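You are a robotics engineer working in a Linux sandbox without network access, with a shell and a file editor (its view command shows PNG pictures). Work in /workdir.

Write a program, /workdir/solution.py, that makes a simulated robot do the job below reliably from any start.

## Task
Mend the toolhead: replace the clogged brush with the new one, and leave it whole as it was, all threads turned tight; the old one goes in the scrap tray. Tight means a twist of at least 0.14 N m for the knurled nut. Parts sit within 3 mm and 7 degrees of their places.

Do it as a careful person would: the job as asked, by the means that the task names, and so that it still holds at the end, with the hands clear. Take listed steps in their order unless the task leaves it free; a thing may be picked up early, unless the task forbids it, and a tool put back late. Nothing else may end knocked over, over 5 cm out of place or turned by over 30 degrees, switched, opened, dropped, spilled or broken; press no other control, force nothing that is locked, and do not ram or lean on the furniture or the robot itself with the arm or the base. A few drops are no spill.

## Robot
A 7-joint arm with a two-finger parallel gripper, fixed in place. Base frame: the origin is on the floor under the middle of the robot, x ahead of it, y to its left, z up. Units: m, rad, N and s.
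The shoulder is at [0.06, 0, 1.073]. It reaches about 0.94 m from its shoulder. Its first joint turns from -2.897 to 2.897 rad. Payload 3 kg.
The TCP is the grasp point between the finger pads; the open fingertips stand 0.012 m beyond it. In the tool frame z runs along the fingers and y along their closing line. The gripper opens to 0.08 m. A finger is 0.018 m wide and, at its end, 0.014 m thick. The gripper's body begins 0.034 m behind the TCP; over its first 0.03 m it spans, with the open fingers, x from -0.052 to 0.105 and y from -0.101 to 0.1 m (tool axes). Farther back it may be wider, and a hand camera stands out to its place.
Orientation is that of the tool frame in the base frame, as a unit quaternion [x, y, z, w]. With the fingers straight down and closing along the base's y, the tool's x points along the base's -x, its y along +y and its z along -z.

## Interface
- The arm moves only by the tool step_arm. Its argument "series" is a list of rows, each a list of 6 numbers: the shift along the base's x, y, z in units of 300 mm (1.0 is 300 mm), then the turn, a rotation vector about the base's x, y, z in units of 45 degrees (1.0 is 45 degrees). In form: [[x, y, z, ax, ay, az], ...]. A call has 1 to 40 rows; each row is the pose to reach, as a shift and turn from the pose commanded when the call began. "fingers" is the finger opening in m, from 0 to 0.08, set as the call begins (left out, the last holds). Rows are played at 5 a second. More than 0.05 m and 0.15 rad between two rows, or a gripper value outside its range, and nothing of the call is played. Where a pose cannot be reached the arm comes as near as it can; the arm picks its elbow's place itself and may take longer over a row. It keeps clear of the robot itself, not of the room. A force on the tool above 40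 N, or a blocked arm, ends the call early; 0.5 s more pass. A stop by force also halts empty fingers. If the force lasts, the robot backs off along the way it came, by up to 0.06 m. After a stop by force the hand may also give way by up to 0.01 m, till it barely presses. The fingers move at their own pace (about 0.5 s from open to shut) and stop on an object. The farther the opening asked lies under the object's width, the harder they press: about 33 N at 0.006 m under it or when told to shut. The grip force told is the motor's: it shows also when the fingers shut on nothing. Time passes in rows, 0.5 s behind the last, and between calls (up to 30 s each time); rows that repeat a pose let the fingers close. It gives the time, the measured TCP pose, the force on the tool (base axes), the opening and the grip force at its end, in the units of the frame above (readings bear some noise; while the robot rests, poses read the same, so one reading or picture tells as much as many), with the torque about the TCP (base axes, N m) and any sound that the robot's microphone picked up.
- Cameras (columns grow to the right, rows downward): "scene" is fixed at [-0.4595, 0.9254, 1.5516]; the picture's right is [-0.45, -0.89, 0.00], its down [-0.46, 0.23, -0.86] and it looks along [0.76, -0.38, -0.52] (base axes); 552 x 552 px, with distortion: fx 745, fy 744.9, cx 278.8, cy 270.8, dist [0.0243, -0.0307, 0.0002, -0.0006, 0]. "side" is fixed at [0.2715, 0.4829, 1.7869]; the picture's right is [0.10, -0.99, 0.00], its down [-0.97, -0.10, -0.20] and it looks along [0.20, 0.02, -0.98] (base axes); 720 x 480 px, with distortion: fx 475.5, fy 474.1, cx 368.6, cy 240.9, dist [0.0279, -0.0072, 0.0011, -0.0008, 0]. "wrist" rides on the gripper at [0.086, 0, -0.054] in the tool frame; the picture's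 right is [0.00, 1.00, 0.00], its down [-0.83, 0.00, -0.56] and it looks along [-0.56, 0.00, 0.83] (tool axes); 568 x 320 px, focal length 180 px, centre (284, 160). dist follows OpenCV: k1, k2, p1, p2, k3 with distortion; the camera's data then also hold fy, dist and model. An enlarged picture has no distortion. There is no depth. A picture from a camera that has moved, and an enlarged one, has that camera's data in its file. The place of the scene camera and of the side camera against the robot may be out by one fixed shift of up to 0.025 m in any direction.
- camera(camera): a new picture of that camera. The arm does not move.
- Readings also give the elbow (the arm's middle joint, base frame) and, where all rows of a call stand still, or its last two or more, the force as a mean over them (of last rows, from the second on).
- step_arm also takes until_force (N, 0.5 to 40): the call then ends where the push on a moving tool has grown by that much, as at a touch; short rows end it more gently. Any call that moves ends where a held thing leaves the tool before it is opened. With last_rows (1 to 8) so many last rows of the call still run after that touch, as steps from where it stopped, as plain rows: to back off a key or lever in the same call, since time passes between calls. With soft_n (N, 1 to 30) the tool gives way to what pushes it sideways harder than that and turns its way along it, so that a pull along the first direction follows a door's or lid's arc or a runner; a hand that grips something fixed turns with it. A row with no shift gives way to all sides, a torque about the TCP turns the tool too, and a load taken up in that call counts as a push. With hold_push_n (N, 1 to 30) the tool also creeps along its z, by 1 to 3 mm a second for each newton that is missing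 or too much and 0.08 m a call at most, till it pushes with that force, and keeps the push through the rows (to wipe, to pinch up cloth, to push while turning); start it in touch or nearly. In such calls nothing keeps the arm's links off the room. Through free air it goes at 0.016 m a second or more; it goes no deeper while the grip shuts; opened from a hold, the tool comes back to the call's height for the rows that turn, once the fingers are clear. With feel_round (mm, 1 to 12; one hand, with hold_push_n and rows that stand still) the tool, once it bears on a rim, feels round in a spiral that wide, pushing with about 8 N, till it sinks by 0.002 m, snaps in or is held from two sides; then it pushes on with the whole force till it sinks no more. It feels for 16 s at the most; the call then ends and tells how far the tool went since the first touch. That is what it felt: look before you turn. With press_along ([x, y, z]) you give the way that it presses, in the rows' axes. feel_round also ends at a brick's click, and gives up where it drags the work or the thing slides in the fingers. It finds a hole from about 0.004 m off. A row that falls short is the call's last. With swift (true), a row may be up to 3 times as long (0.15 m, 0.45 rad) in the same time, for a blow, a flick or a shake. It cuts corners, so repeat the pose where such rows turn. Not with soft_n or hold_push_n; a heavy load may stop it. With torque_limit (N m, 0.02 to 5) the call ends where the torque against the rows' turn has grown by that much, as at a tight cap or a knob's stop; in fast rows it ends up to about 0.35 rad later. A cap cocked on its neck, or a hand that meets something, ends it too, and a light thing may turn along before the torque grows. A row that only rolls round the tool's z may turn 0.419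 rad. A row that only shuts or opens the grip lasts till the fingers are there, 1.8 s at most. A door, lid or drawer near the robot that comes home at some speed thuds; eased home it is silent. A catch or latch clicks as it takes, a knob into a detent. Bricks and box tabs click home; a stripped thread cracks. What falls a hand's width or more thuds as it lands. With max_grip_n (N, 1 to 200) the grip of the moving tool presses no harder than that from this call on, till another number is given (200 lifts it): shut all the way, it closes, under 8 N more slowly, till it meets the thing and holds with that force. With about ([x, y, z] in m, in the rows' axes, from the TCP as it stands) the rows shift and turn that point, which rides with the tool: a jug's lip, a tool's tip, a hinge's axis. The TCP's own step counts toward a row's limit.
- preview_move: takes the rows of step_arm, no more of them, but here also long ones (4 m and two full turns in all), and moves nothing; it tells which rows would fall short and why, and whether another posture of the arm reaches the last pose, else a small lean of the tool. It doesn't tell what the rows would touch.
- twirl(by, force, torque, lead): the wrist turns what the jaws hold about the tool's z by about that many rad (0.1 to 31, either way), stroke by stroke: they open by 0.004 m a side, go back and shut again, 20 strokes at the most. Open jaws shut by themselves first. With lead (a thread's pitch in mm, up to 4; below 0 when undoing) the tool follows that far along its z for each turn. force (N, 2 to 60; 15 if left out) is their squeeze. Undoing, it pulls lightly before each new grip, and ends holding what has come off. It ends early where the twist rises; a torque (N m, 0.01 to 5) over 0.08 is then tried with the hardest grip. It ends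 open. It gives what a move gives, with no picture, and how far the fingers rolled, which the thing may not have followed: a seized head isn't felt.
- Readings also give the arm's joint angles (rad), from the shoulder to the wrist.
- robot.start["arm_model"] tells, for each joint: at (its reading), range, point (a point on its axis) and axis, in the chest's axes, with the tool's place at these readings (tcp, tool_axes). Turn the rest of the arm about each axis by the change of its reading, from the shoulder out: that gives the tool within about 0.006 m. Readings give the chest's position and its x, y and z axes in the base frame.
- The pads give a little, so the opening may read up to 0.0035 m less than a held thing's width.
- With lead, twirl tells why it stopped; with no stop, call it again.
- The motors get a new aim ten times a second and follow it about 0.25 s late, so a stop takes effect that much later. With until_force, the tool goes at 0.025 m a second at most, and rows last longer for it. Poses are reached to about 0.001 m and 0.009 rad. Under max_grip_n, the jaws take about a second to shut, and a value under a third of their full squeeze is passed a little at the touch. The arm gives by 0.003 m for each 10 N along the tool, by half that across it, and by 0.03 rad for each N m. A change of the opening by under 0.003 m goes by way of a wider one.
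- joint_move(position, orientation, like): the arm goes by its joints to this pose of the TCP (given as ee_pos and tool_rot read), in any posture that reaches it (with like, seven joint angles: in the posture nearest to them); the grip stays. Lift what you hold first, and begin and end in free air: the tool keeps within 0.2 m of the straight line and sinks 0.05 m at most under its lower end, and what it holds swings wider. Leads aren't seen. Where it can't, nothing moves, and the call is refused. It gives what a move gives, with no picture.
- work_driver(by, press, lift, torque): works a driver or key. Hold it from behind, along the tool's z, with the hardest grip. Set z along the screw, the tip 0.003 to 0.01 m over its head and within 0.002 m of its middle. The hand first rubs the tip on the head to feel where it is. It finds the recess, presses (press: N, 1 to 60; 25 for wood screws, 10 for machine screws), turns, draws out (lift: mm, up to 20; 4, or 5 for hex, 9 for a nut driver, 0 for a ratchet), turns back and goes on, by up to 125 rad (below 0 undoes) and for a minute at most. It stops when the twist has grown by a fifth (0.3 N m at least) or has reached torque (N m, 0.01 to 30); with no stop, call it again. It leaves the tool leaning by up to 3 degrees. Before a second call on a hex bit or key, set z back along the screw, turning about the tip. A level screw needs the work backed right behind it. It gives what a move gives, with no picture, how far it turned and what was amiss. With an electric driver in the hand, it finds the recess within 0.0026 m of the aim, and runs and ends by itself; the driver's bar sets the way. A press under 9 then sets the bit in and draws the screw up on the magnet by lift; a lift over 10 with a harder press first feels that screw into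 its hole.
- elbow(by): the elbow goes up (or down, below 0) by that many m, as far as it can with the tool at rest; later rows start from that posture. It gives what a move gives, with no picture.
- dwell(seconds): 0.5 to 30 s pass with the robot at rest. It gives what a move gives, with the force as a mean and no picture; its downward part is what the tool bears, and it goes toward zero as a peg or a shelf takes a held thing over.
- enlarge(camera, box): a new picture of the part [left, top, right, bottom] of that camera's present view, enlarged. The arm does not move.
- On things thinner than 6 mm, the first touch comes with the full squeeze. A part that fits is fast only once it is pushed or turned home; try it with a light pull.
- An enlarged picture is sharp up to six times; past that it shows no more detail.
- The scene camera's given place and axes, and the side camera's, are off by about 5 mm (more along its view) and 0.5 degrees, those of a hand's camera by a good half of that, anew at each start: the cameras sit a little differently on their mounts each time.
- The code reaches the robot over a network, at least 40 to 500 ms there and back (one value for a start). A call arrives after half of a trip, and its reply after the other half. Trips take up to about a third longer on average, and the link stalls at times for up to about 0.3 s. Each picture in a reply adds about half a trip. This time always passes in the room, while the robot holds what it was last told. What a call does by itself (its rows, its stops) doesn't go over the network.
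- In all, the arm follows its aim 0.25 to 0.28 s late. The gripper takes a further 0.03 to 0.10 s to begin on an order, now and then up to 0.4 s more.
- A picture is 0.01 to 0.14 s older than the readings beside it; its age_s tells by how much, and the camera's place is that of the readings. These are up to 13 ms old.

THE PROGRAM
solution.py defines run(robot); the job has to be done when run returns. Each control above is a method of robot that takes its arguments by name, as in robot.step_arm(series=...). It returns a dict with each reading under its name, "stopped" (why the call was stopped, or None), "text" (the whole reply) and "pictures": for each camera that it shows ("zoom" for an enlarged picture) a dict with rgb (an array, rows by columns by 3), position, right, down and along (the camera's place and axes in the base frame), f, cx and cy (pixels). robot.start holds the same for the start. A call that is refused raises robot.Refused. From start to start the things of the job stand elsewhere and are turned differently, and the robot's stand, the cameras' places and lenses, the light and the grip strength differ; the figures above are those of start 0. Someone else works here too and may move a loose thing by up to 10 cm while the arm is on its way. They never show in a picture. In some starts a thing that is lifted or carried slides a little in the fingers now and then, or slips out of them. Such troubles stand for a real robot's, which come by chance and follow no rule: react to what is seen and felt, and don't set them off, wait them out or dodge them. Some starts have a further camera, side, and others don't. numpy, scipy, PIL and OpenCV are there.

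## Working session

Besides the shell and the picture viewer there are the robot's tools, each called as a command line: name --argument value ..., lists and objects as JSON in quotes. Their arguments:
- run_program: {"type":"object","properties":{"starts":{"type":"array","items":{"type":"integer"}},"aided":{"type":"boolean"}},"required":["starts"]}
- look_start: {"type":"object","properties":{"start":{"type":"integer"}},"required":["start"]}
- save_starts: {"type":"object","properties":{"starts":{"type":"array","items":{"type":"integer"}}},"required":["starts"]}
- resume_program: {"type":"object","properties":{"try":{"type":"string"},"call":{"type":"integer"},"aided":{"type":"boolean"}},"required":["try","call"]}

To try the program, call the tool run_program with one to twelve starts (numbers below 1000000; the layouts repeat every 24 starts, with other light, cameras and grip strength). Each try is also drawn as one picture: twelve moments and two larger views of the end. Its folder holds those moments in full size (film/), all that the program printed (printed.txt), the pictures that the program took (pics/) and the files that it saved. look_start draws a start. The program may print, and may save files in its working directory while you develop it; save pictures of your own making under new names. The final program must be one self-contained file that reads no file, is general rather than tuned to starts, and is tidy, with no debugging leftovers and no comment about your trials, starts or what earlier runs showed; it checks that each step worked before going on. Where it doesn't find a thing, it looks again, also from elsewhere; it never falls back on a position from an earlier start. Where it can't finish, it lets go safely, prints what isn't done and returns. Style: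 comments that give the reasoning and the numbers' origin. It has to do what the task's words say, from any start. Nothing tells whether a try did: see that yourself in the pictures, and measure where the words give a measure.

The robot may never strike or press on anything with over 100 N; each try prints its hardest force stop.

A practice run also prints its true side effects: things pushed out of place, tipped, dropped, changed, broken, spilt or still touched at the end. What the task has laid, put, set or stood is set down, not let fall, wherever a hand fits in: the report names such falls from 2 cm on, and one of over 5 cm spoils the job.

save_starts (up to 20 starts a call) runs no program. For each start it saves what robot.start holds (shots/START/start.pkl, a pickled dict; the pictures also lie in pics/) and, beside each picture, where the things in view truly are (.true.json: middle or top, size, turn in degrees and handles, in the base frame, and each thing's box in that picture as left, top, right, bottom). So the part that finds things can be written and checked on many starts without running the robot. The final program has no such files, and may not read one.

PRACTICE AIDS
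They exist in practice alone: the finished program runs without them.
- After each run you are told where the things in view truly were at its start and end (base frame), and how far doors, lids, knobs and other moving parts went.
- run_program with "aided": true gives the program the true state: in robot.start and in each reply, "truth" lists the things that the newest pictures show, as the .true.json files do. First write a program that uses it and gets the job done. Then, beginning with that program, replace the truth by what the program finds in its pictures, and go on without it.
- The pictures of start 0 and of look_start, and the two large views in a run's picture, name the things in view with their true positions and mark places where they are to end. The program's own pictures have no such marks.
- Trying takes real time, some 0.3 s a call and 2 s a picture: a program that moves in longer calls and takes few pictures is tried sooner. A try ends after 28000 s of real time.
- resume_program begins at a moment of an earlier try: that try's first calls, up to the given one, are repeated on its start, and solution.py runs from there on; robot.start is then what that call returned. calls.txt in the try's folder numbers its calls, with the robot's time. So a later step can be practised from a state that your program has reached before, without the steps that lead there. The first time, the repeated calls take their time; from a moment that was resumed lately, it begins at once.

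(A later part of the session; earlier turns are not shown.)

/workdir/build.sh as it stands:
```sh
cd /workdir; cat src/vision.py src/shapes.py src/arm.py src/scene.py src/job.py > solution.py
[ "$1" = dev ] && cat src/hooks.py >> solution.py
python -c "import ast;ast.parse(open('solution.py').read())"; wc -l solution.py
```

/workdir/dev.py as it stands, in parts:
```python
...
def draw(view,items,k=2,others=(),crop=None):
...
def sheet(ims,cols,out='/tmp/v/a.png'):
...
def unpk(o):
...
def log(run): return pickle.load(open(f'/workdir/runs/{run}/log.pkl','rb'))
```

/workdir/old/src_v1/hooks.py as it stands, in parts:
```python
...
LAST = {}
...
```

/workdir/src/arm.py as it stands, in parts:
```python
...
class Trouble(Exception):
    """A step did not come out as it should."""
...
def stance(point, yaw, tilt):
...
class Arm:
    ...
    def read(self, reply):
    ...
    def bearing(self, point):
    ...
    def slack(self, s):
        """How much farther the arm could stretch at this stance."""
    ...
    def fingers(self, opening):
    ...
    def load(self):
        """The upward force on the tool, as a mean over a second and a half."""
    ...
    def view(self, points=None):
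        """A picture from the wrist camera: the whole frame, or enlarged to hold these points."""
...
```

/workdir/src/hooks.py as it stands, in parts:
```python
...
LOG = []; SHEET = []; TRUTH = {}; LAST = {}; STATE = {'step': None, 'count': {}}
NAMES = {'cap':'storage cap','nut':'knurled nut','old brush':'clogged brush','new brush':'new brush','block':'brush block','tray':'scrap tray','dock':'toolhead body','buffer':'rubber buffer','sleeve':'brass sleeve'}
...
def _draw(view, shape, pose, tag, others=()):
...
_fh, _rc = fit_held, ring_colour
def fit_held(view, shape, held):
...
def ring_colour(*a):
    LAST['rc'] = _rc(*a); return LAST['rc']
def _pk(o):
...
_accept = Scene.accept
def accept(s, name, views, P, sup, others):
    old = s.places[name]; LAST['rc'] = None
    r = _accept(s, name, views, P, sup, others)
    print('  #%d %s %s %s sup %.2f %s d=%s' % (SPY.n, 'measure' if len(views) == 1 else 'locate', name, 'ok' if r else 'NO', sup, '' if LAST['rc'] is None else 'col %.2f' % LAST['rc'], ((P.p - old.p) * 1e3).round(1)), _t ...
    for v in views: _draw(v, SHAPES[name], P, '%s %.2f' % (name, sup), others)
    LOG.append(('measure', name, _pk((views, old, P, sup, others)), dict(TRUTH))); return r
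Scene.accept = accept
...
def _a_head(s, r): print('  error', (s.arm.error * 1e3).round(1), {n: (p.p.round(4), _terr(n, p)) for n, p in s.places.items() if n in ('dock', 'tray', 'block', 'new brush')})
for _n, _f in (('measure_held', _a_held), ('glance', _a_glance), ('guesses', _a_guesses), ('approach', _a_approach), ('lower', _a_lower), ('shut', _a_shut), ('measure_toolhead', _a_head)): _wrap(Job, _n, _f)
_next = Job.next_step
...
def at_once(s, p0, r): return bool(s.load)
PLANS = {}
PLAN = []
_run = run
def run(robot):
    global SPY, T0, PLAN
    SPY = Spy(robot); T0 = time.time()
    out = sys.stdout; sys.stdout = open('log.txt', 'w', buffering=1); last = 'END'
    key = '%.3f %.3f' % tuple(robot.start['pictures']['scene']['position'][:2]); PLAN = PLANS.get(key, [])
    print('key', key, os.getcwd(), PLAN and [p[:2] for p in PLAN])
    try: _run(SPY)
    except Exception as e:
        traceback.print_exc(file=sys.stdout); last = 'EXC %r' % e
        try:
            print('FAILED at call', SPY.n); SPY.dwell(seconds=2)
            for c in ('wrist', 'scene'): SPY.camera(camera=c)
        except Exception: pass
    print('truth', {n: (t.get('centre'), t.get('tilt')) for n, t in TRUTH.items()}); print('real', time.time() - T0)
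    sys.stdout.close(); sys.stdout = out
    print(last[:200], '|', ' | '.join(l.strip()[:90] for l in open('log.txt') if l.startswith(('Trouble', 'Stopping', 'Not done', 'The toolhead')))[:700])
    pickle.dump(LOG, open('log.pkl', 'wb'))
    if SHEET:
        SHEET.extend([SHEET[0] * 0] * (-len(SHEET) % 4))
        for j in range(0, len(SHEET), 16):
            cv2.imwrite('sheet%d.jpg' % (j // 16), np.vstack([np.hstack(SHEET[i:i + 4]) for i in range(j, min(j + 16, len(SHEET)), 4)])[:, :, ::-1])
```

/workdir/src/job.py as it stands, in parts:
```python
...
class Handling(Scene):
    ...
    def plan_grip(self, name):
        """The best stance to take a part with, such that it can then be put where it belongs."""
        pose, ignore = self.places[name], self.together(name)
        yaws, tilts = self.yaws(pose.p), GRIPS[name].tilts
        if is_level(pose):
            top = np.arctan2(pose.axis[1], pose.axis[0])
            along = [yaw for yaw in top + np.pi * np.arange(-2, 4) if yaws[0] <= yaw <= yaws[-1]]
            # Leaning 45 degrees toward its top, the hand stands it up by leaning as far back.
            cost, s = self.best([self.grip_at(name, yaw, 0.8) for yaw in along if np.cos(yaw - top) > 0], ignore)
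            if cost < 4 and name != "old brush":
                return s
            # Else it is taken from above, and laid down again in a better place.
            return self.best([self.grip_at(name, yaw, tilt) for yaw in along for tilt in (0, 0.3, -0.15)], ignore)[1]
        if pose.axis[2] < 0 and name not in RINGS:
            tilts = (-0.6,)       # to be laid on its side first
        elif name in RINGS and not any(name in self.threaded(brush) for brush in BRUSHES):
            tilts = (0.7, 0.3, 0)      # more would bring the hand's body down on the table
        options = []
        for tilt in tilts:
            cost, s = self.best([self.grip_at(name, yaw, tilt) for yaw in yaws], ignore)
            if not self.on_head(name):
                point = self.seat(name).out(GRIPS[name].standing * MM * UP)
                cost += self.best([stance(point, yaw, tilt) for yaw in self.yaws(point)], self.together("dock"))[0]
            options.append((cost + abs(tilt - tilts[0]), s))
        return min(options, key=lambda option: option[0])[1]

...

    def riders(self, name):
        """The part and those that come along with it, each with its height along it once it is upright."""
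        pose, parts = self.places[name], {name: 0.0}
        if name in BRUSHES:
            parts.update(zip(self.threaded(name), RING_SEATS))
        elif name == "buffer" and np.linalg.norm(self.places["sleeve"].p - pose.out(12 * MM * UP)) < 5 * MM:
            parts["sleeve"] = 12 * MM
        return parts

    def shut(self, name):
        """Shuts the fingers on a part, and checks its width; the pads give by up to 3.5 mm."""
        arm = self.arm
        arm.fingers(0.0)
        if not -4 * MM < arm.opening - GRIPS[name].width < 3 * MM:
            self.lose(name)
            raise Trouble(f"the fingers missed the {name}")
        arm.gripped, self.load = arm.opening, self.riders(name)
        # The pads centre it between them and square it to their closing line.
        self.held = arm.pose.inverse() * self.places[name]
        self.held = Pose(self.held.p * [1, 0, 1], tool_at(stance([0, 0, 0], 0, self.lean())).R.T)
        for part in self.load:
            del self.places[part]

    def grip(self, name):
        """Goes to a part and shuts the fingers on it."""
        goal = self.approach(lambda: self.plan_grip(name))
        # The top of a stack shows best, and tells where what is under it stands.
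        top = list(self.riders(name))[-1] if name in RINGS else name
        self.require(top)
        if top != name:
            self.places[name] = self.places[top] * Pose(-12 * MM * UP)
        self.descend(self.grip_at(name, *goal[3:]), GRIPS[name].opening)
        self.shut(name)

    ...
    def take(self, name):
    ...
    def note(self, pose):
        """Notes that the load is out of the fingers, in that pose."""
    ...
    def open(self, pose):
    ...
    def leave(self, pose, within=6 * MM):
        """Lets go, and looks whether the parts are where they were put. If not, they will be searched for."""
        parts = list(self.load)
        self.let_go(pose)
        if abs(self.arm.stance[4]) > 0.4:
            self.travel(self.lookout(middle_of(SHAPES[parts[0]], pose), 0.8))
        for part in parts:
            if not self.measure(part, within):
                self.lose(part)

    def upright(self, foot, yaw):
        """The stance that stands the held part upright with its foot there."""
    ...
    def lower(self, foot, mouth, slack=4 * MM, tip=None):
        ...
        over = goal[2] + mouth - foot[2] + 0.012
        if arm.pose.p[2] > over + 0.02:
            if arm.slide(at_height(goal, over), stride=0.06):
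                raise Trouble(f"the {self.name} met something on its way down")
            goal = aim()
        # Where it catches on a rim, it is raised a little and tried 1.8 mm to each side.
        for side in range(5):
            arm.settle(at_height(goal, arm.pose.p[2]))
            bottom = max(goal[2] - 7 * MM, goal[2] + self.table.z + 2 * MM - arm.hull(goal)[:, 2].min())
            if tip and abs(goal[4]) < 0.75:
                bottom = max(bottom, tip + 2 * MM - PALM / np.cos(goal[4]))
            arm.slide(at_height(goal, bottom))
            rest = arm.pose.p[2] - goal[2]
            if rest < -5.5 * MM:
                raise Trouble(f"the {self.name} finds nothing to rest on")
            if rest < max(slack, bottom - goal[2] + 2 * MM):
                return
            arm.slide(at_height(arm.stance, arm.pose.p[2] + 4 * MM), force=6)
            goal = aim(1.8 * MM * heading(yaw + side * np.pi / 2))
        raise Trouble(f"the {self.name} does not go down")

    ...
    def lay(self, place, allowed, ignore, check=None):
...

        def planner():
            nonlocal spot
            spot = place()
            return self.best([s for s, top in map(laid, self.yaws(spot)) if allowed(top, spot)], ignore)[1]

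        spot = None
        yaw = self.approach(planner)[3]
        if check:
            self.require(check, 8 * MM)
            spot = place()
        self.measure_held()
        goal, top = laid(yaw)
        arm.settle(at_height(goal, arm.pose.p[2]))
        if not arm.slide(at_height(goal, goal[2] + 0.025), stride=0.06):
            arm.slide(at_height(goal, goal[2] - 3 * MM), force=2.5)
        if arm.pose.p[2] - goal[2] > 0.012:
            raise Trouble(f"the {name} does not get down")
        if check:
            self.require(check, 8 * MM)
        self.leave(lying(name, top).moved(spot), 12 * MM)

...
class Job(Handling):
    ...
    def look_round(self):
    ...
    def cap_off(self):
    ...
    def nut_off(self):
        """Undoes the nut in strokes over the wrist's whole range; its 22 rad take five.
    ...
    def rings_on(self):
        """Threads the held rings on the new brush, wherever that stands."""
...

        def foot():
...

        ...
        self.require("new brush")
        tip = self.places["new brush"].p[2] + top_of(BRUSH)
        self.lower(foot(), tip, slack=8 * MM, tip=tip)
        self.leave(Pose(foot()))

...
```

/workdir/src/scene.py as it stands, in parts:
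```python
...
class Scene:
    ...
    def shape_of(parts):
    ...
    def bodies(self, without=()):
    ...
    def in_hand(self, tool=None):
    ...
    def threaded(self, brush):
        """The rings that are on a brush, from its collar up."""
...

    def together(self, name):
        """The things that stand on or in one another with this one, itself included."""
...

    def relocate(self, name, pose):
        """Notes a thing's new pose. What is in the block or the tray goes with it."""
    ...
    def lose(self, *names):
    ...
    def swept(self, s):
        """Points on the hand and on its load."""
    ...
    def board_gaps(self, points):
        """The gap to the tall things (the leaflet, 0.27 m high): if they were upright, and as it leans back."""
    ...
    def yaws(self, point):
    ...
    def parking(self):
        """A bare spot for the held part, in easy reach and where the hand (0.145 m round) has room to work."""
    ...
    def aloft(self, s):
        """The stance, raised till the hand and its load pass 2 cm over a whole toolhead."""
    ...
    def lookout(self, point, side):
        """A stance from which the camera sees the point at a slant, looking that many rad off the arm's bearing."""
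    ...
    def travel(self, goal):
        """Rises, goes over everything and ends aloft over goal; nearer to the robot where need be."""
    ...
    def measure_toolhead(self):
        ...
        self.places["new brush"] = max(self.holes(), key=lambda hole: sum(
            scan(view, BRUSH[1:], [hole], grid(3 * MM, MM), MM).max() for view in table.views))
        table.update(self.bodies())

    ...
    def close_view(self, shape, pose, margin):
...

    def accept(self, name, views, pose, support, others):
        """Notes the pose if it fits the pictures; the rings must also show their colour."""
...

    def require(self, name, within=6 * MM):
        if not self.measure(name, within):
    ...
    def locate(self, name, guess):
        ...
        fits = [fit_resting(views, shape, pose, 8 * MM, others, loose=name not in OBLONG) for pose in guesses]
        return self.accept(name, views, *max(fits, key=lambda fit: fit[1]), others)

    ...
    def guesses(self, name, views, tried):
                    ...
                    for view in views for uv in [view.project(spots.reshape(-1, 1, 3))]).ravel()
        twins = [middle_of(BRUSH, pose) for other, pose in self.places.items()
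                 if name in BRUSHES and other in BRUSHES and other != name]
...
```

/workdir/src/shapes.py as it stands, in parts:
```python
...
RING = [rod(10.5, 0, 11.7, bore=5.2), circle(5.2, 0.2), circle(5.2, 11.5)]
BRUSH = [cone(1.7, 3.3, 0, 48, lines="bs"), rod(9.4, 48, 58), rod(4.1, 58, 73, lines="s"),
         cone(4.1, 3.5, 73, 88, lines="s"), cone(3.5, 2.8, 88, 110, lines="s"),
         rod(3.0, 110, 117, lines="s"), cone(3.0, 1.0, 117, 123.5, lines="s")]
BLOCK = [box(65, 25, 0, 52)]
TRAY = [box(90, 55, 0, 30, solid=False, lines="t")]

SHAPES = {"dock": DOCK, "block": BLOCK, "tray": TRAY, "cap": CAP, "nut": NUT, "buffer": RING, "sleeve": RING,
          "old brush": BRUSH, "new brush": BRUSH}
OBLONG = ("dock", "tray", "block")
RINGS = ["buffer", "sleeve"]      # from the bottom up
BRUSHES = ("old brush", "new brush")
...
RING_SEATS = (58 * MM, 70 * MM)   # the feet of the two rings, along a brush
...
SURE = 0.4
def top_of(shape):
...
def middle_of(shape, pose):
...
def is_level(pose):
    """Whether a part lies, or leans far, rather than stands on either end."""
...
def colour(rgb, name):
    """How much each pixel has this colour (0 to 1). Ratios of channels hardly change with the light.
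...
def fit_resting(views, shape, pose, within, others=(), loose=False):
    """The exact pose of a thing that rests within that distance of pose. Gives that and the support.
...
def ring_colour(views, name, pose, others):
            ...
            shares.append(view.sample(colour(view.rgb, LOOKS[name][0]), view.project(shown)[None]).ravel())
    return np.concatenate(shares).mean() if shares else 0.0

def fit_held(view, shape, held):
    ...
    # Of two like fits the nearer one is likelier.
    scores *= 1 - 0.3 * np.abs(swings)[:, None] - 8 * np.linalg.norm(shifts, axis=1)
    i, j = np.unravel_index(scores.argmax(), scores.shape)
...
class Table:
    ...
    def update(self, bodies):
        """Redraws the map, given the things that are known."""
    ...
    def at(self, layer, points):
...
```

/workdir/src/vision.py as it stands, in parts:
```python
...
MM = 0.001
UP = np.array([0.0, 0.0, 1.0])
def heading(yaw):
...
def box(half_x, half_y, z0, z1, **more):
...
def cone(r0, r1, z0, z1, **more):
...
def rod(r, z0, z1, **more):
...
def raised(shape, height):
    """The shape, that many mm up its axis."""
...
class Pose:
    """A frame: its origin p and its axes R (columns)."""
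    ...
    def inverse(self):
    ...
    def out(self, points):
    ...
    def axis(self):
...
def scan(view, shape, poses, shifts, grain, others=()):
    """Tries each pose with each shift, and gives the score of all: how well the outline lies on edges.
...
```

View /tmp/v/a.png

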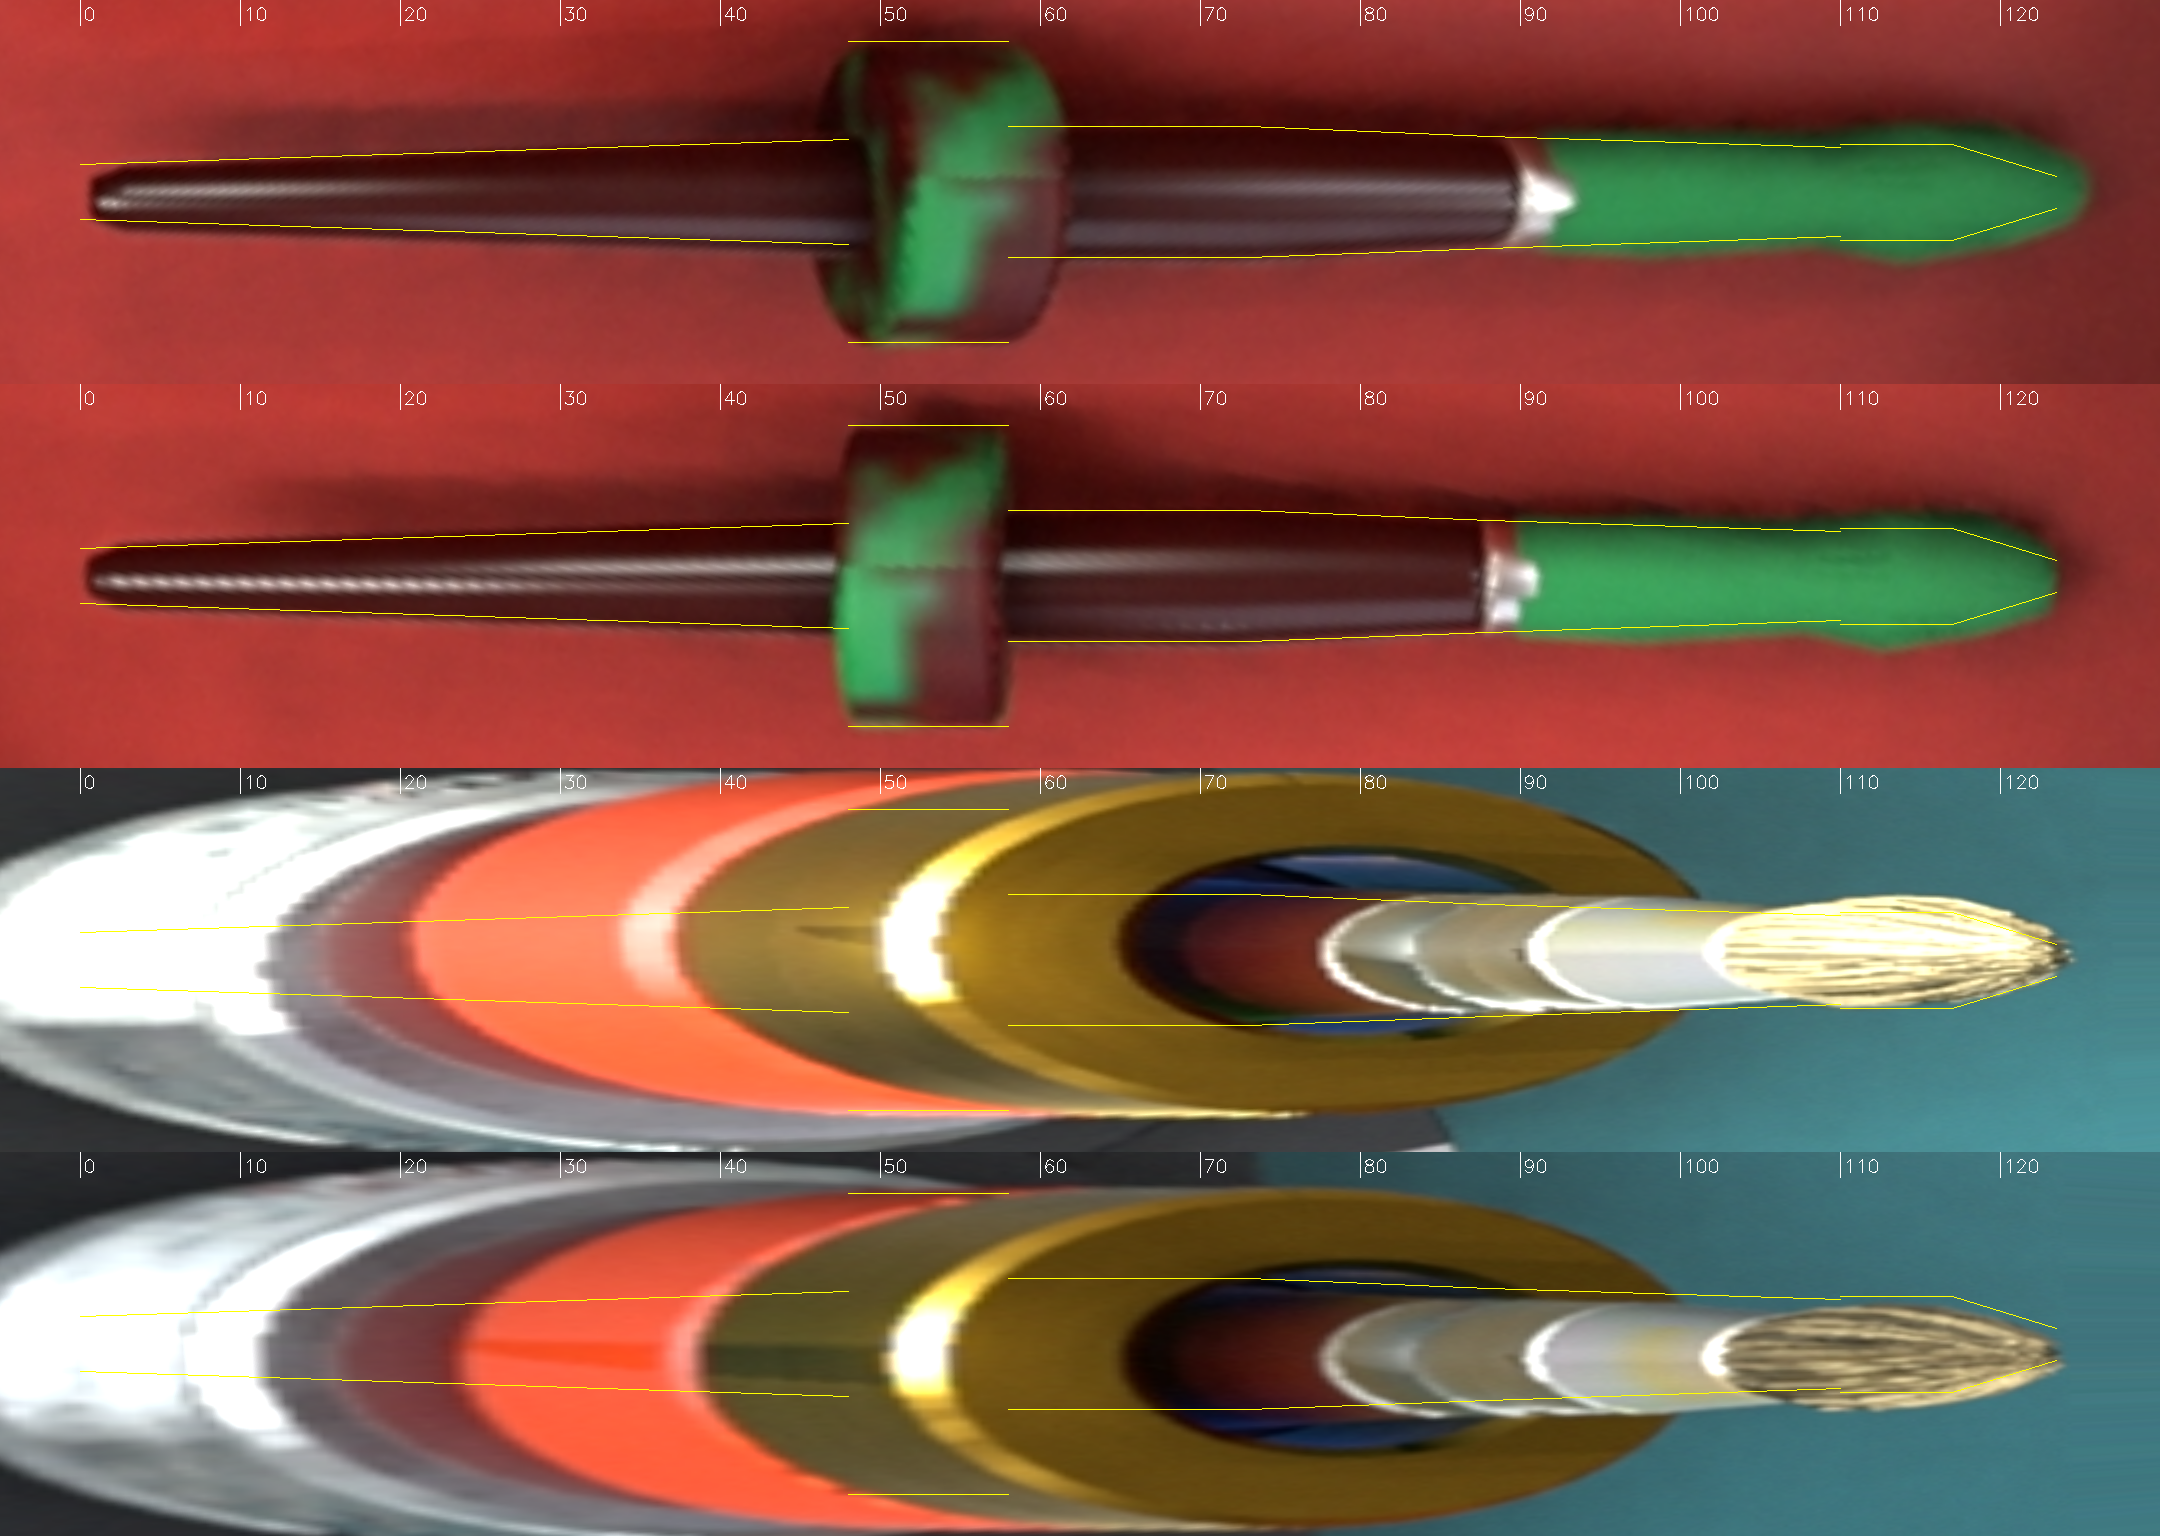

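```bash
cd /workdir && cp -r src old/src_v2a && python - <<'EOF'
import re
def sub(path, old, new, n=1):
    s=open(path).read(); assert s.count(old)>=1, (path, old); 
    if n==1: assert s.count(old)==1, (path, old, s.count(old))
    open(path,'w').write(s.replace(old,new))
S,C,J='src/shapes.py','src/scene.py','src/job.py'
sub(S,'''BRUSH = [cone(1.7, 3.3, 0, 48, lines="bs"), rod(9.4, 48, 58), rod(4.1, 58, 73, lines="s"),
         cone(4.1, 3.5, 73, 88, lines="s"), cone(3.5, 2.8, 88, 110, lines="s"),
         rod(3.0, 110, 117, lines="s"), cone(3.0, 1.0, 117, 123.5, lines="s")]
BLOCK = [box(65, 25, 0, 52)]
TRAY = [box(90, 55, 0, 30, solid=False, lines="t")]
''','''# The brushes have the same handle and collar; on the old one dried paint thickens the ferrule and the bristles.
HANDLE = [cone(1.6, 3.5, 0, 48, lines="bs"), rod(9.4, 48, 58), rod(4.1, 58, 73, lines="s"),
          cone(4.1, 3.5, 73, 88, lines="st")]
NEW_BRUSH = HANDLE + [rod(3.45, 88, 100, lines="st"), cone(3.4, 2.8, 100, 109.5, lines="st"),
                      cone(2.8, 3.2, 109.5, 114, lines="s"), cone(3.2, 2.3, 114, 119, lines="s"),
                      cone(2.3, 0.6, 119, 124, lines="s")]
OLD_BRUSH = HANDLE + [rod(3.7, 88, 109, lines="s"), cone(3.7, 4.2, 109, 113, lines="s"),
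                      cone(4.2, 3.3, 113, 119, lines="s"), cone(3.3, 1.0, 119, 124, lines="s")]
BRUSH_LENGTH = 124 * MM
BLOCK = [box(65, 25, 0, 52)]
# The tray is 30 high, but its rim is rounded.
TRAY = [box(90, 55, 0, 28.3, solid=False, lines="t")]
''')
sub(S,'"old brush": BRUSH, "new brush": BRUSH}','"old brush": OLD_BRUSH, "new brush": NEW_BRUSH}')
for p in (C,J): 
    s=open(p).read().replace('top_of(BRUSH)','BRUSH_LENGTH').replace('scan(view, BRUSH[1:]','scan(view, NEW_BRUSH[1:]').replace('middle_of(BRUSH, pose)','middle_of(HANDLE, pose)'); open(p,'w').write(s)
sub(S,"scores *= 1 - 0.3 * np.abs(swings)[:, None]","scores *= 1 - 0.7 * np.abs(swings)[:, None]")
# stacks
a=open(J).read(); i=a.index('    def riders(self'); j=a.index('    def shut(self')
riders=a[i:j]; open(J,'w').write(a[:i]+a[j:])
riders='''    def riders(self, name):
        """The part and those that ride on it, each with its height along it once it is upright."""
        parts = {name: 0.0}
        if name in BRUSHES:
            parts.update(zip(self.threaded(name), RING_SEATS))
        elif name == "buffer" and "sleeve" not in self.lost:
            if np.linalg.norm(self.places["sleeve"].p - self.places[name].out(12 * MM * UP)) < 5 * MM:
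                parts["sleeve"] = 12 * MM
        return parts

'''
sub(C,'    def together(self, name):',riders+'    def together(self, name):')
a=open(C).read(); i=a.index('    def accept(self'); j=a.index('    def require(self')
open(C,'w').write(a[:i]+'''    def accept(self, parts, views, pose, support):
        """Notes the pose of a stack if it fits the pictures; rings must also show their colour."""
        poses = {name: pose * Pose(height * UP) for name, height in parts.items()}
        others = self.in_hand() + self.bodies(parts) + [(self.shape_of(parts), pose)]
        good = support > (0.3 if "cap" in parts else SURE)
        good = good and all(ring_colour(views, ring, poses[ring], others) > 0.4 for ring in RINGS if ring in parts)
        for name in poses if good else ():
            self.relocate(name, poses[name])
        return good

    def measure(self, name, within=6 * MM):
        """Measures a thing with its riders in an enlarged picture, from where the hand is. Tells whether it is there."""
        pose = self.places[name]
        parts = {name: 0.0} if is_level(pose) else self.riders(name)
        shape, others = self.shape_of(parts), self.in_hand() + self.bodies(parts)
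        views = [self.close_view(shape, pose, 1.5 * within)]
        return self.accept(parts, views, *fit_resting(views, shape, pose, within, others))

'''+a[j:])
sub(C,'''            self.lose(name)
            raise Trouble(f"the {name} is not where it should be")''','''            self.lose(*self.riders(name))
            raise Trouble(f"the {name} is not where it should be")''')
sub(C,'return self.accept(name, views, *max(fits, key=lambda fit: fit[1]), others)','return self.accept({name: 0.0}, views, *max(fits, key=lambda fit: fit[1]))')
sub(S,'''    return np.concatenate(shares).mean() if shares else 0.0''','''    # Seen from straight above, the lower ring does not show at all.
    return np.concatenate(shares).mean() if sum(map(len, shares)) > 15 else 1.0''')
sub(J,'''        # The top of a stack shows best, and tells where what is under it stands.
        top = list(self.riders(name))[-1] if name in RINGS else name
        self.require(top)
        if top != name:
            self.places[name] = self.places[top] * Pose(-12 * MM * UP)
''','''        self.require(name)
''')
sub(J,'''        for part in parts:
            if not self.measure(part, within):
                self.lose(part)
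''','''        if not self.measure(parts[0], within):
            self.lose(*parts)
''')
sub(J,'''        if check:
            self.require(check, 8 * MM)
        self.leave(lying''','''        self.leave(lying''')
sub(J,'bottom = max(goal[2] - 7 * MM,','bottom = max(goal[2] - 12 * MM,')
sub(J,'if rest < -5.5 * MM:','if rest < -10.5 * MM:')
sub(J,'options.append((cost + abs(tilt - tilts[0]), s))','options.append((cost + 4 * abs(tilt - tilts[0]), s))')
H='src/hooks.py'
sub(H,'''def accept(s, name, views, P, sup, others):
    old = s.places[name]; LAST['rc'] = None
    r = _accept(s, name, views, P, sup, others)''','''def accept(s, parts, views, P, sup):
    name = next(iter(parts)); old = s.places[name]; LAST['rc'] = []; others = s.in_hand() + s.bodies(parts)
    r = _accept(s, parts, views, P, sup)''')
sub(H,"""'' if LAST['rc'] is None else 'col %.2f' % LAST['rc']""","""np.round(LAST['rc'], 2) if LAST['rc'] else ''""")
sub(H,"_draw(v, SHAPES[name], P, '%s %.2f' % (name, sup), others)","_draw(v, s.shape_of(parts), P, '%s %.2f' % (name, sup), others)")
sub(H,"_pk((views, old, P, sup, others))","_pk((views, old, P, sup, others, parts))")
sub(H,"LAST['rc'] = _rc(*a); return LAST['rc']","r = _rc(*a); LAST.setdefault('rc', []).append(r); return r")
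sub(H,"""    key = '%.3f %.3f' % tuple(robot.start['pictures']['scene']['position'][:2]); PLAN = PLANS.get(key, [])
    print('key', key, os.getcwd(), PLAN and [p[:2] for p in PLAN])
    try: _run(SPY)""","""    key = int(os.getcwd().split('start')[-1].split('_')[0]); PLAN = PLANS.get(key, [])
    print('key', key, PLAN and [p[:2] for p in PLAN])
    try: collect(SPY, key) if key in COLLECT else _run(SPY)""")
sub(H,"PLANS = {}\n","""def collect(robot, key):
    rng = np.random.default_rng(key); job = Job(robot); arm = job.arm
    job.look_round(); drops = {}
    def drop(goal):
        p0 = arm.pose.p.copy(); k = rng.uniform(.3, 1); s = arm.stance.copy(); s[:2] = p0[:2] + k * (goal - p0)[:2]; s[4] += rng.uniform(-.1, .15) * (s[4] < .8)
        s[3] = np.clip(s[3], *job.yaws(s)[[1, -2]])
        while arm.slack(job.aloft(s)) < .01 or job.board_gaps(job.swept(job.aloft(s)))[1] < .03: s[:3] -= .01 * heading(arm.bearing(s))
        job.travel(s); parts = list(job.load); pose = arm.pose * job.held
        arm.fingers(arm.opening + .012); job.note(pose); job.lose(*parts); arm.load(); arm.fingers(.05)
        for p in parts: drops[p] = pose.p
        print('dropped', parts, pose.p)
    job.cap_off(); drop(job.parking())
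    job.nut_off(); drop(job.parking())
    job.take('buffer'); drop(job.places['new brush'].p)
    job.take('old brush'); drop(job.places['tray'].p)
    job.take('new brush'); drop(job.places['dock'].p)
    wide = {}
    for name in ('cap', 'nut', 'buffer', 'old brush', 'new brush'):
        wide[name] = []
        for side in (1.0, -0.6, 2.2, 3.1):
            job.travel(job.lookout(drops[name], side)); wide[name].append(arm.view())
    robot.camera(camera='scene'); near = {}
    for name in drops:
        c = np.array(TRUTH[NAMES[name]]['centre']); near[name] = []
        if c[2] < .73 or job.table.at(job.table.to_tall, c) < 0: continue
        for side in (1.0, -1.0):
            job.travel(job.lookout(c, side)); near[name].append(arm.view(c + np.vstack([np.eye(3), -np.eye(3)]) * (top_of(SHAPES[name]) / 2 + .02)))
    LOG.append(('collect', None, _pk(dict(wide=wide, near=near, drops=drops, places=job.places, views=job.table.views, z=job.table.z, shoulder=arm.shoulder)), dict(TRUTH)))
    for name in drops: print(name, drops[name], TRUTH[NAMES[name]])
COLLECT = (0, 3, 5, 6, 8, 9, 10, 11)
PLANS = {}
""")
sub(H,"for _n, _f in (('measure_held'","""_best = Scene.best
def best(s, stances, ignore):
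    r = _best(s, stances, ignore)
    if r[1] is not None and r[0] > 1: print('     best cost %.1f' % r[0], r[1])
    return r
Scene.best = best
for _n, _f in (('measure_held'""")
EOF
grep -n "BRUSH\b" src/s*.py src/job.py | grep -v "_BRUSH"; bash build.sh dev
cat > t2.py <<'EOF'
from dev import *
import glob
for f in sorted(glob.glob('runs/024*')):
    for kind,name,d,T in log(f[5:]):
        if kind=='held' and name=='new brush':
            v,shape,held,(P0,sup0)=unpk(d)
            shape=NEW_BRUSH+raised(RING,58)+raised(RING,70)
            P,sup=fit_held(v,shape,held); W=v.tool*P; t=T['new brush']
            print(f[5:],v.no,'sup %.2f/%.2f'%(sup,sup0),((W.out([0,0,.062])-t['centre'])*1e3).round(1),(((v.tool*P0).out([0,0,.062])-t['centre'])*1e3).round(1),'tilt %.1f/%d'%(np.degrees(np.arccos(W.axis[2])),t['tilt']))
EOF
python t2.py
```

```text
1883 solution.py
024_start1 252 sup 0.64/0.64 [ 0.7 -0.4 -0.8] [ 1.1 -0.1  0.2] tilt 0.6/0
024_start1 256 sup 0.64/0.67 [ 1.3 -0.3  0.7] [ 1.2 -0.3  0.3] tilt 0.3/0
024_start2 260 sup 0.68/0.57 [-0.3 -0.3 -5. ] [-0.6 -0.7 -6.5] tilt 0.4/1
024_start2 265 sup 0.63/0.56 [-0.8 -0.8 -4.2] [-1.2 -1.  -6. ] tilt 0.5/0
024_start2 288 sup 0.61/0.54 [-0.2 -0.3 -4.5] [-0.6 -0.5 -6.3] tilt 0.3/0
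024_start2 293 sup 0.62/0.53 [-0.6 -0.3 -4. ] [ -7.   -3.7 -10.1] tilt 0.2/0
024_start2 304 sup 0.58/0.66 [  1.5   1.1 -10.5] [ 1.4  0.9 -3.1] tilt 2.3/12
024_start2 310 sup 0.75/0.68 [-2.7 -0.9 -5.9] [-2.6 -0.8 -5.5] tilt 2.5/18
024_start4 291 sup 0.67/0.78 [-0.7 -0.1 -1.9] [-0.1  0.6 -0.1] tilt 0.4/0
024_start4 296 sup 0.62/0.79 [-2.3 -0.8 -5.5] [-0.8  0.8 -0.9] tilt 0.3/1
```

```bash
cd /workdir && cat > t2.py <<'EOF'
from dev import *
import glob
ims=[]
for f in sorted(glob.glob('runs/024*')):
    for kind,name,d,T in log(f[5:]):
        if kind=='held' and name=='new brush':
            v,shape,held,(P0,sup0)=unpk(d)
            if v.no not in (252,260,296): continue
            shape=NEW_BRUSH+raised(RING,58)+raised(RING,70)
            P,sup=fit_held(v,shape,held); W=v.tool*P; t=T['new brush']
            W0=Pose(np.array(t['centre'])-[0,0,.062]); loc=v.tool.inverse()*W0; loc.p[1]=P.p[1]; W0=v.tool*loc
            ims+= [draw(v,[(shape,W0)],k=4)[:,850:1420],draw(v,[(shape,W)],k=4)[:,850:1420]]
sheet(ims[:4],4)
EOF
python t2.py
```

```text
(no output)
```

View /tmp/v/a.png

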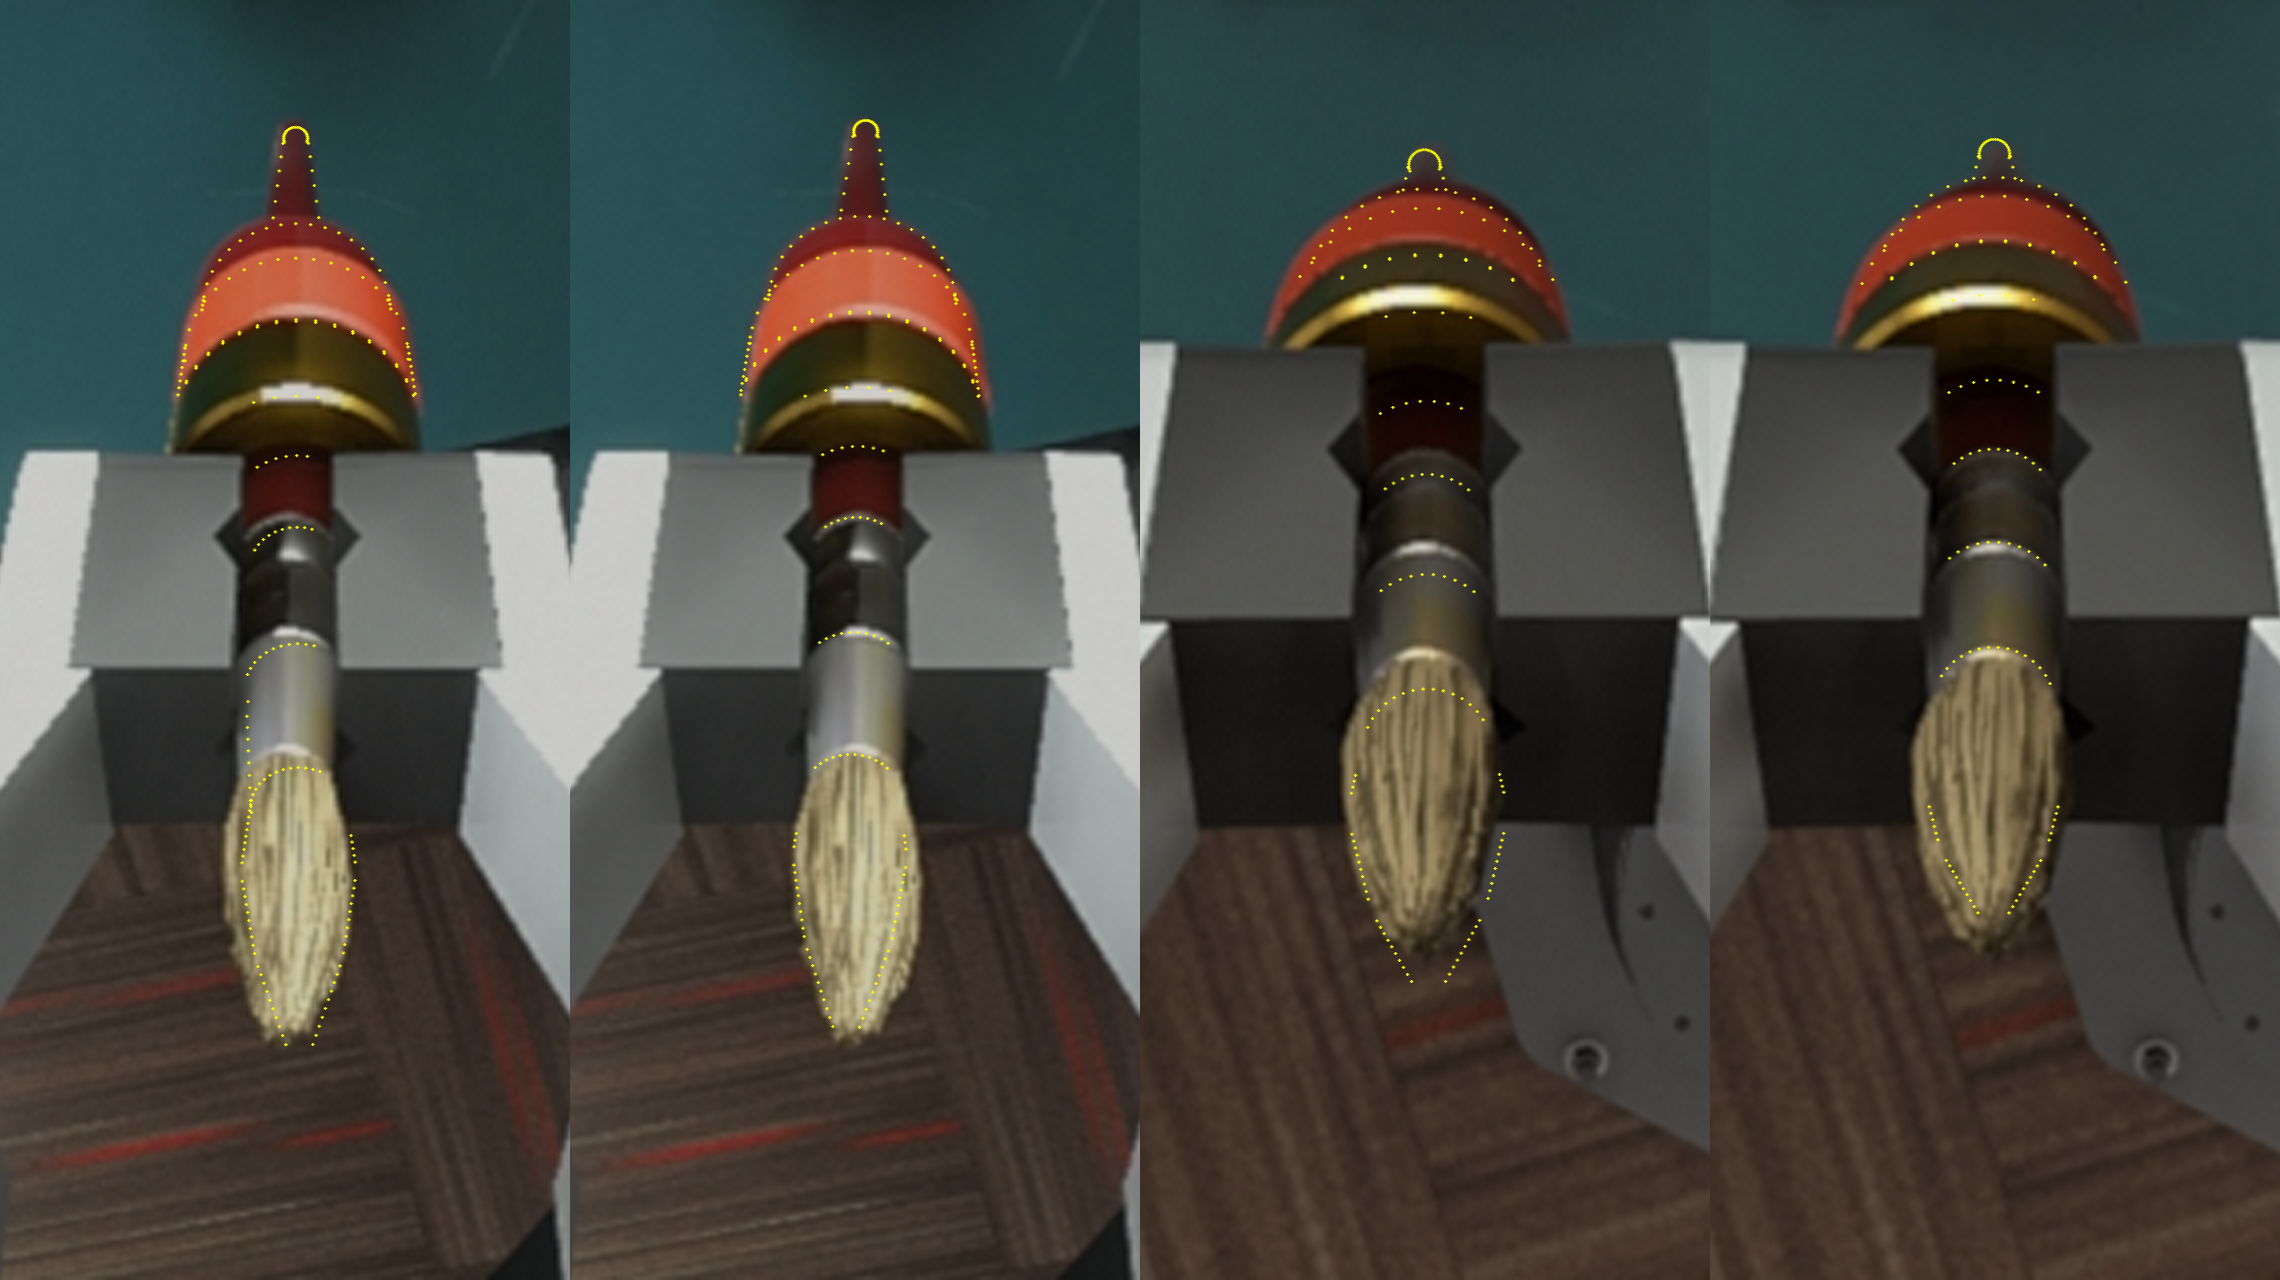

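```bash
cd /workdir && python - <<'EOF'
s=open('src/shapes.py').read()
s=s.replace('''cone(2.8, 3.2, 109.5, 114, lines="s"), cone(3.2, 2.3, 114, 119, lines="s"),
                      cone(2.3, 0.6, 119, 124, lines="s")]''','''cone(2.8, 3.5, 109.5, 113.5, lines="s"), cone(3.5, 2.8, 113.5, 119, lines="s"),
                      cone(2.8, 0.8, 119, 124, lines="s")]''')
open('src/shapes.py','w').write(s)
EOF
cat > t2.py <<'EOF'
from dev import *
import glob
rows=[]
for f in sorted(glob.glob('runs/02[234]*')):
    prev=None
    for kind,name,d,T in log(f[5:]):
        if kind=='held' and name=='new brush':
            v,shape,held,(P0,sup0)=unpk(d); t=T['new brush']
            if t['tilt']>5: continue
            shape=NEW_BRUSH+raised(RING,58)+raised(RING,70)
            P,sup=fit_held(v,shape,prev or held); prev=P; W=v.tool*P
            print(f[5:],v.no,'lean %.0f'%np.degrees(np.arctan2(held.axis[0],-held.axis[2])),'sup %.2f/%.2f'%(sup,sup0),((W.out([0,0,.062])-t['centre'])*1e3).round(1),(((v.tool*P0).out([0,0,.062])-t['centre'])*1e3).round(1),'tilt %.1f/%d'%(np.degrees(np.arccos(W.axis[2])),t['tilt']))
EOF
python t2.py
```

```text
022_start1 193 lean 17 sup 0.61/0.64 [-0.  -0.9 -2. ] [ 0.5 -0.6 -0.8] tilt 0.4/0
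022_start1 199 lean 18 sup 0.62/0.63 [ 0.5 -0.1 -2.4] [ 0.9  0.1 -1.4] tilt 0.1/0
022_start2 216 lean 46 sup 0.90/0.66 [ 0.3 -1.1 -2.7] [ 0.4 -1.  -3.4] tilt 0.3/0
022_start2 220 lean 47 sup 0.72/0.68 [ 1.8  0.3 -3. ] [ 1.7  0.1 -7.6] tilt 6.2/4
023_start0 234 lean -0 sup 0.56/0.57 [ 1.1  1.6 -1.9] [ 0.7  1.1 -1.2] tilt 0.9/0
023_start0 239 lean -0 sup 0.63/0.69 [ 1.5  2.4 -3.1] [ 0.7  1.2 -1.3] tilt 0.7/0
023_start10 201 lean -0 sup 0.87/0.89 [-0.5  1.  -0.5] [-0.3  0.3  0.3] tilt 0.8/0
023_start10 204 lean -2 sup 0.84/0.91 [ 0.1  0.6 -1. ] [ 0.4 -0.1 -0. ] tilt 0.7/2
023_start11 204 lean 0 sup 0.61/0.59 [-2.4  0.2 -3.4] [-0.7 -0.7 -1. ] tilt 1.2/0
023_start11 208 lean -0 sup 0.63/0.69 [-2.9  0.5 -2.7] [-0.6 -0.5  0.2] tilt 1.6/0
023_start3 219 lean 0 sup 0.49/0.57 [ 1.4  1.6 -2.4] [ 1.5  1.7 -2.4] tilt 0.6/0
023_start3 223 lean -2 sup 0.58/0.63 [ 1.3  1.6 -1.4] [ 1.2  1.5 -1.2] tilt 1.5/2
023_start4 215 lean 17 sup 0.67/0.65 [-1.3 -0.8 -3.3] [-1.1 -0.5 -2.5] tilt 2.3/3
023_start4 221 lean 15 sup 0.67/0.64 [-1.1 -1.  -3.4] [-0.8 -0.5 -2.4] tilt 0.4/0
023_start5 223 lean 46 sup 0.60/0.90 [-0.6 -1.2 -0.3] [-0.4 -1.1 -7.3] tilt 4.0/0
023_start5 228 lean 46 sup 0.84/0.87 [-0.8 -0.7 -1.1] [ -0.8  -0.8 -10.6] tilt 3.7/0
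023_start6 214 lean 17 sup 0.55/0.62 [-0.2  0.4 -0.1] [0.4 0.4 1.2] tilt 0.4/0
023_start6 220 lean 17 sup 0.59/0.67 [-0.7  0.5 -0.1] [-0.1  0.5  1.2] tilt 0.2/1
023_start7 225 lean 46 sup 0.77/0.79 [-1.1 -0.7 -0.4] [-1.1 -0.7 -2.6] tilt 3.6/0
023_start7 230 lean 50 sup 0.78/0.74 [-0.8 -0.2 -3. ] [-0.8 -0.2 -3.3] tilt 0.4/4
023_start8 208 lean 46 sup 0.73/0.65 [-0.4 -0.5 -0.4] [-0.2 -0.4 -1.7] tilt 0.1/0
023_start8 213 lean 50 sup 0.85/0.67 [-0.7 -0.9 -0.6] [ 1.7 -0.1 -4.4] tilt 4.2/4
023_start9 202 lean 0 sup 0.68/0.79 [ 0.9  2.3 -1.8] [ 0.7  1.4 -0.7] tilt 0.4/0
023_start9 207 lean 0 sup 0.73/0.76 [ 1.2  2.7 -1.5] [ 1.1  1.7 -0.4] tilt 0.6/0
024_start1 252 lean 17 sup 0.68/0.64 [ 0.1 -0.7 -2.2] [ 1.1 -0.1  0.2] tilt 0.5/0
024_start1 256 lean 17 sup 0.69/0.67 [ 0.2 -0.9 -2. ] [ 1.2 -0.3  0.3] tilt 0.3/0
024_start2 260 lean 31 sup 0.72/0.57 [ 0.  -0.2 -3.6] [-0.6 -0.7 -6.5] tilt 0.1/1
024_start2 265 lean 32 sup 0.67/0.56 [-0.5 -0.5 -2.7] [-1.2 -1.  -6. ] tilt 0.4/0
024_start2 288 lean 32 sup 0.69/0.54 [ 0.2  0.  -2.8] [-0.6 -0.5 -6.3] tilt 0.4/0
024_start2 293 lean 32 sup 0.69/0.53 [-0.1  0.1 -2.2] [ -7.   -3.7 -10.1] tilt 0.3/0
024_start4 291 lean 17 sup 0.72/0.78 [-0.7 -0.1 -2.8] [-0.1  0.6 -0.1] tilt 0.5/0
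024_start4 296 lean 16 sup 0.70/0.79 [-1.1  0.4 -2.5] [-0.8  0.8 -0.9] tilt 1.7/1
```

```bash
cd /workdir && cat > t2.py <<'EOF'
from dev import *
import glob
D=[]
for f in sorted(glob.glob('runs/02[234]*')):
    for kind,name,d,T in log(f[5:]):
        if kind=='held' and name=='new brush':
            v,shape,held,(P0,sup0)=unpk(d); t=T['new brush']
            if t['tilt']>3 or (f[-1]=='2' and v.no>290): continue
            D.append((v,held,t,f))
def mk(a,b,c,rb,top):
    return HANDLE[:3]+[cone(4.1,3.5,73,a,lines='st'),rod(3.45,a,b,lines='st'),cone(3.4,2.8,b,c,lines='st'),cone(2.8,rb,c,c+4,lines='s'),cone(rb,rb-.7,c+4,top-5,lines='s'),cone(rb-.7,.8,top-5,top,lines='s')]+raised(RING,58)+raised(RING,70)
for prm in ((88,100,109.5,3.5,124),(87,99,108.5,3.5,124),(87.5,99,108,3.5,123.5),(86.5,98,107.5,3.5,123),(87,99,108.5,3.3,123)):
    sh=mk(*prm); R=[]
    for v,held,t,f in D:
        P,sup=fit_held(v,sh,held); W=v.tool*P; e=(W.out([0,0,.062])-t['centre'])*1e3
        R.append([sup,e@heading(np.arctan2(-v.tool.R[0,1],v.tool.R[1,1])),e[2],abs(np.degrees(np.arccos(W.axis[2]))-t['tilt'])])
    print(prm,np.mean(R,0).round(2),np.std(R,0).round(2))
EOF
python t2.py
```

```text
(88, 100, 109.5, 3.5, 124) [ 0.67  1.16 -2.79  0.85] [0.1  0.88 3.66 0.9 ]
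(87, 99, 108.5, 3.5, 124) [ 0.68  0.62 -1.61  0.98] [0.1  0.81 3.81 0.88]
(87.5, 99, 108, 3.5, 123.5) [ 0.68  0.41 -1.28  0.9 ] [0.09 0.89 3.87 0.84]
(86.5, 98, 107.5, 3.5, 123) [ 0.69  0.24 -0.84  1.  ] [0.11 1.05 3.92 0.84]
(87, 99, 108.5, 3.3, 123) [ 0.7   0.31 -0.71  0.97] [0.1  0.85 2.02 0.99]
```

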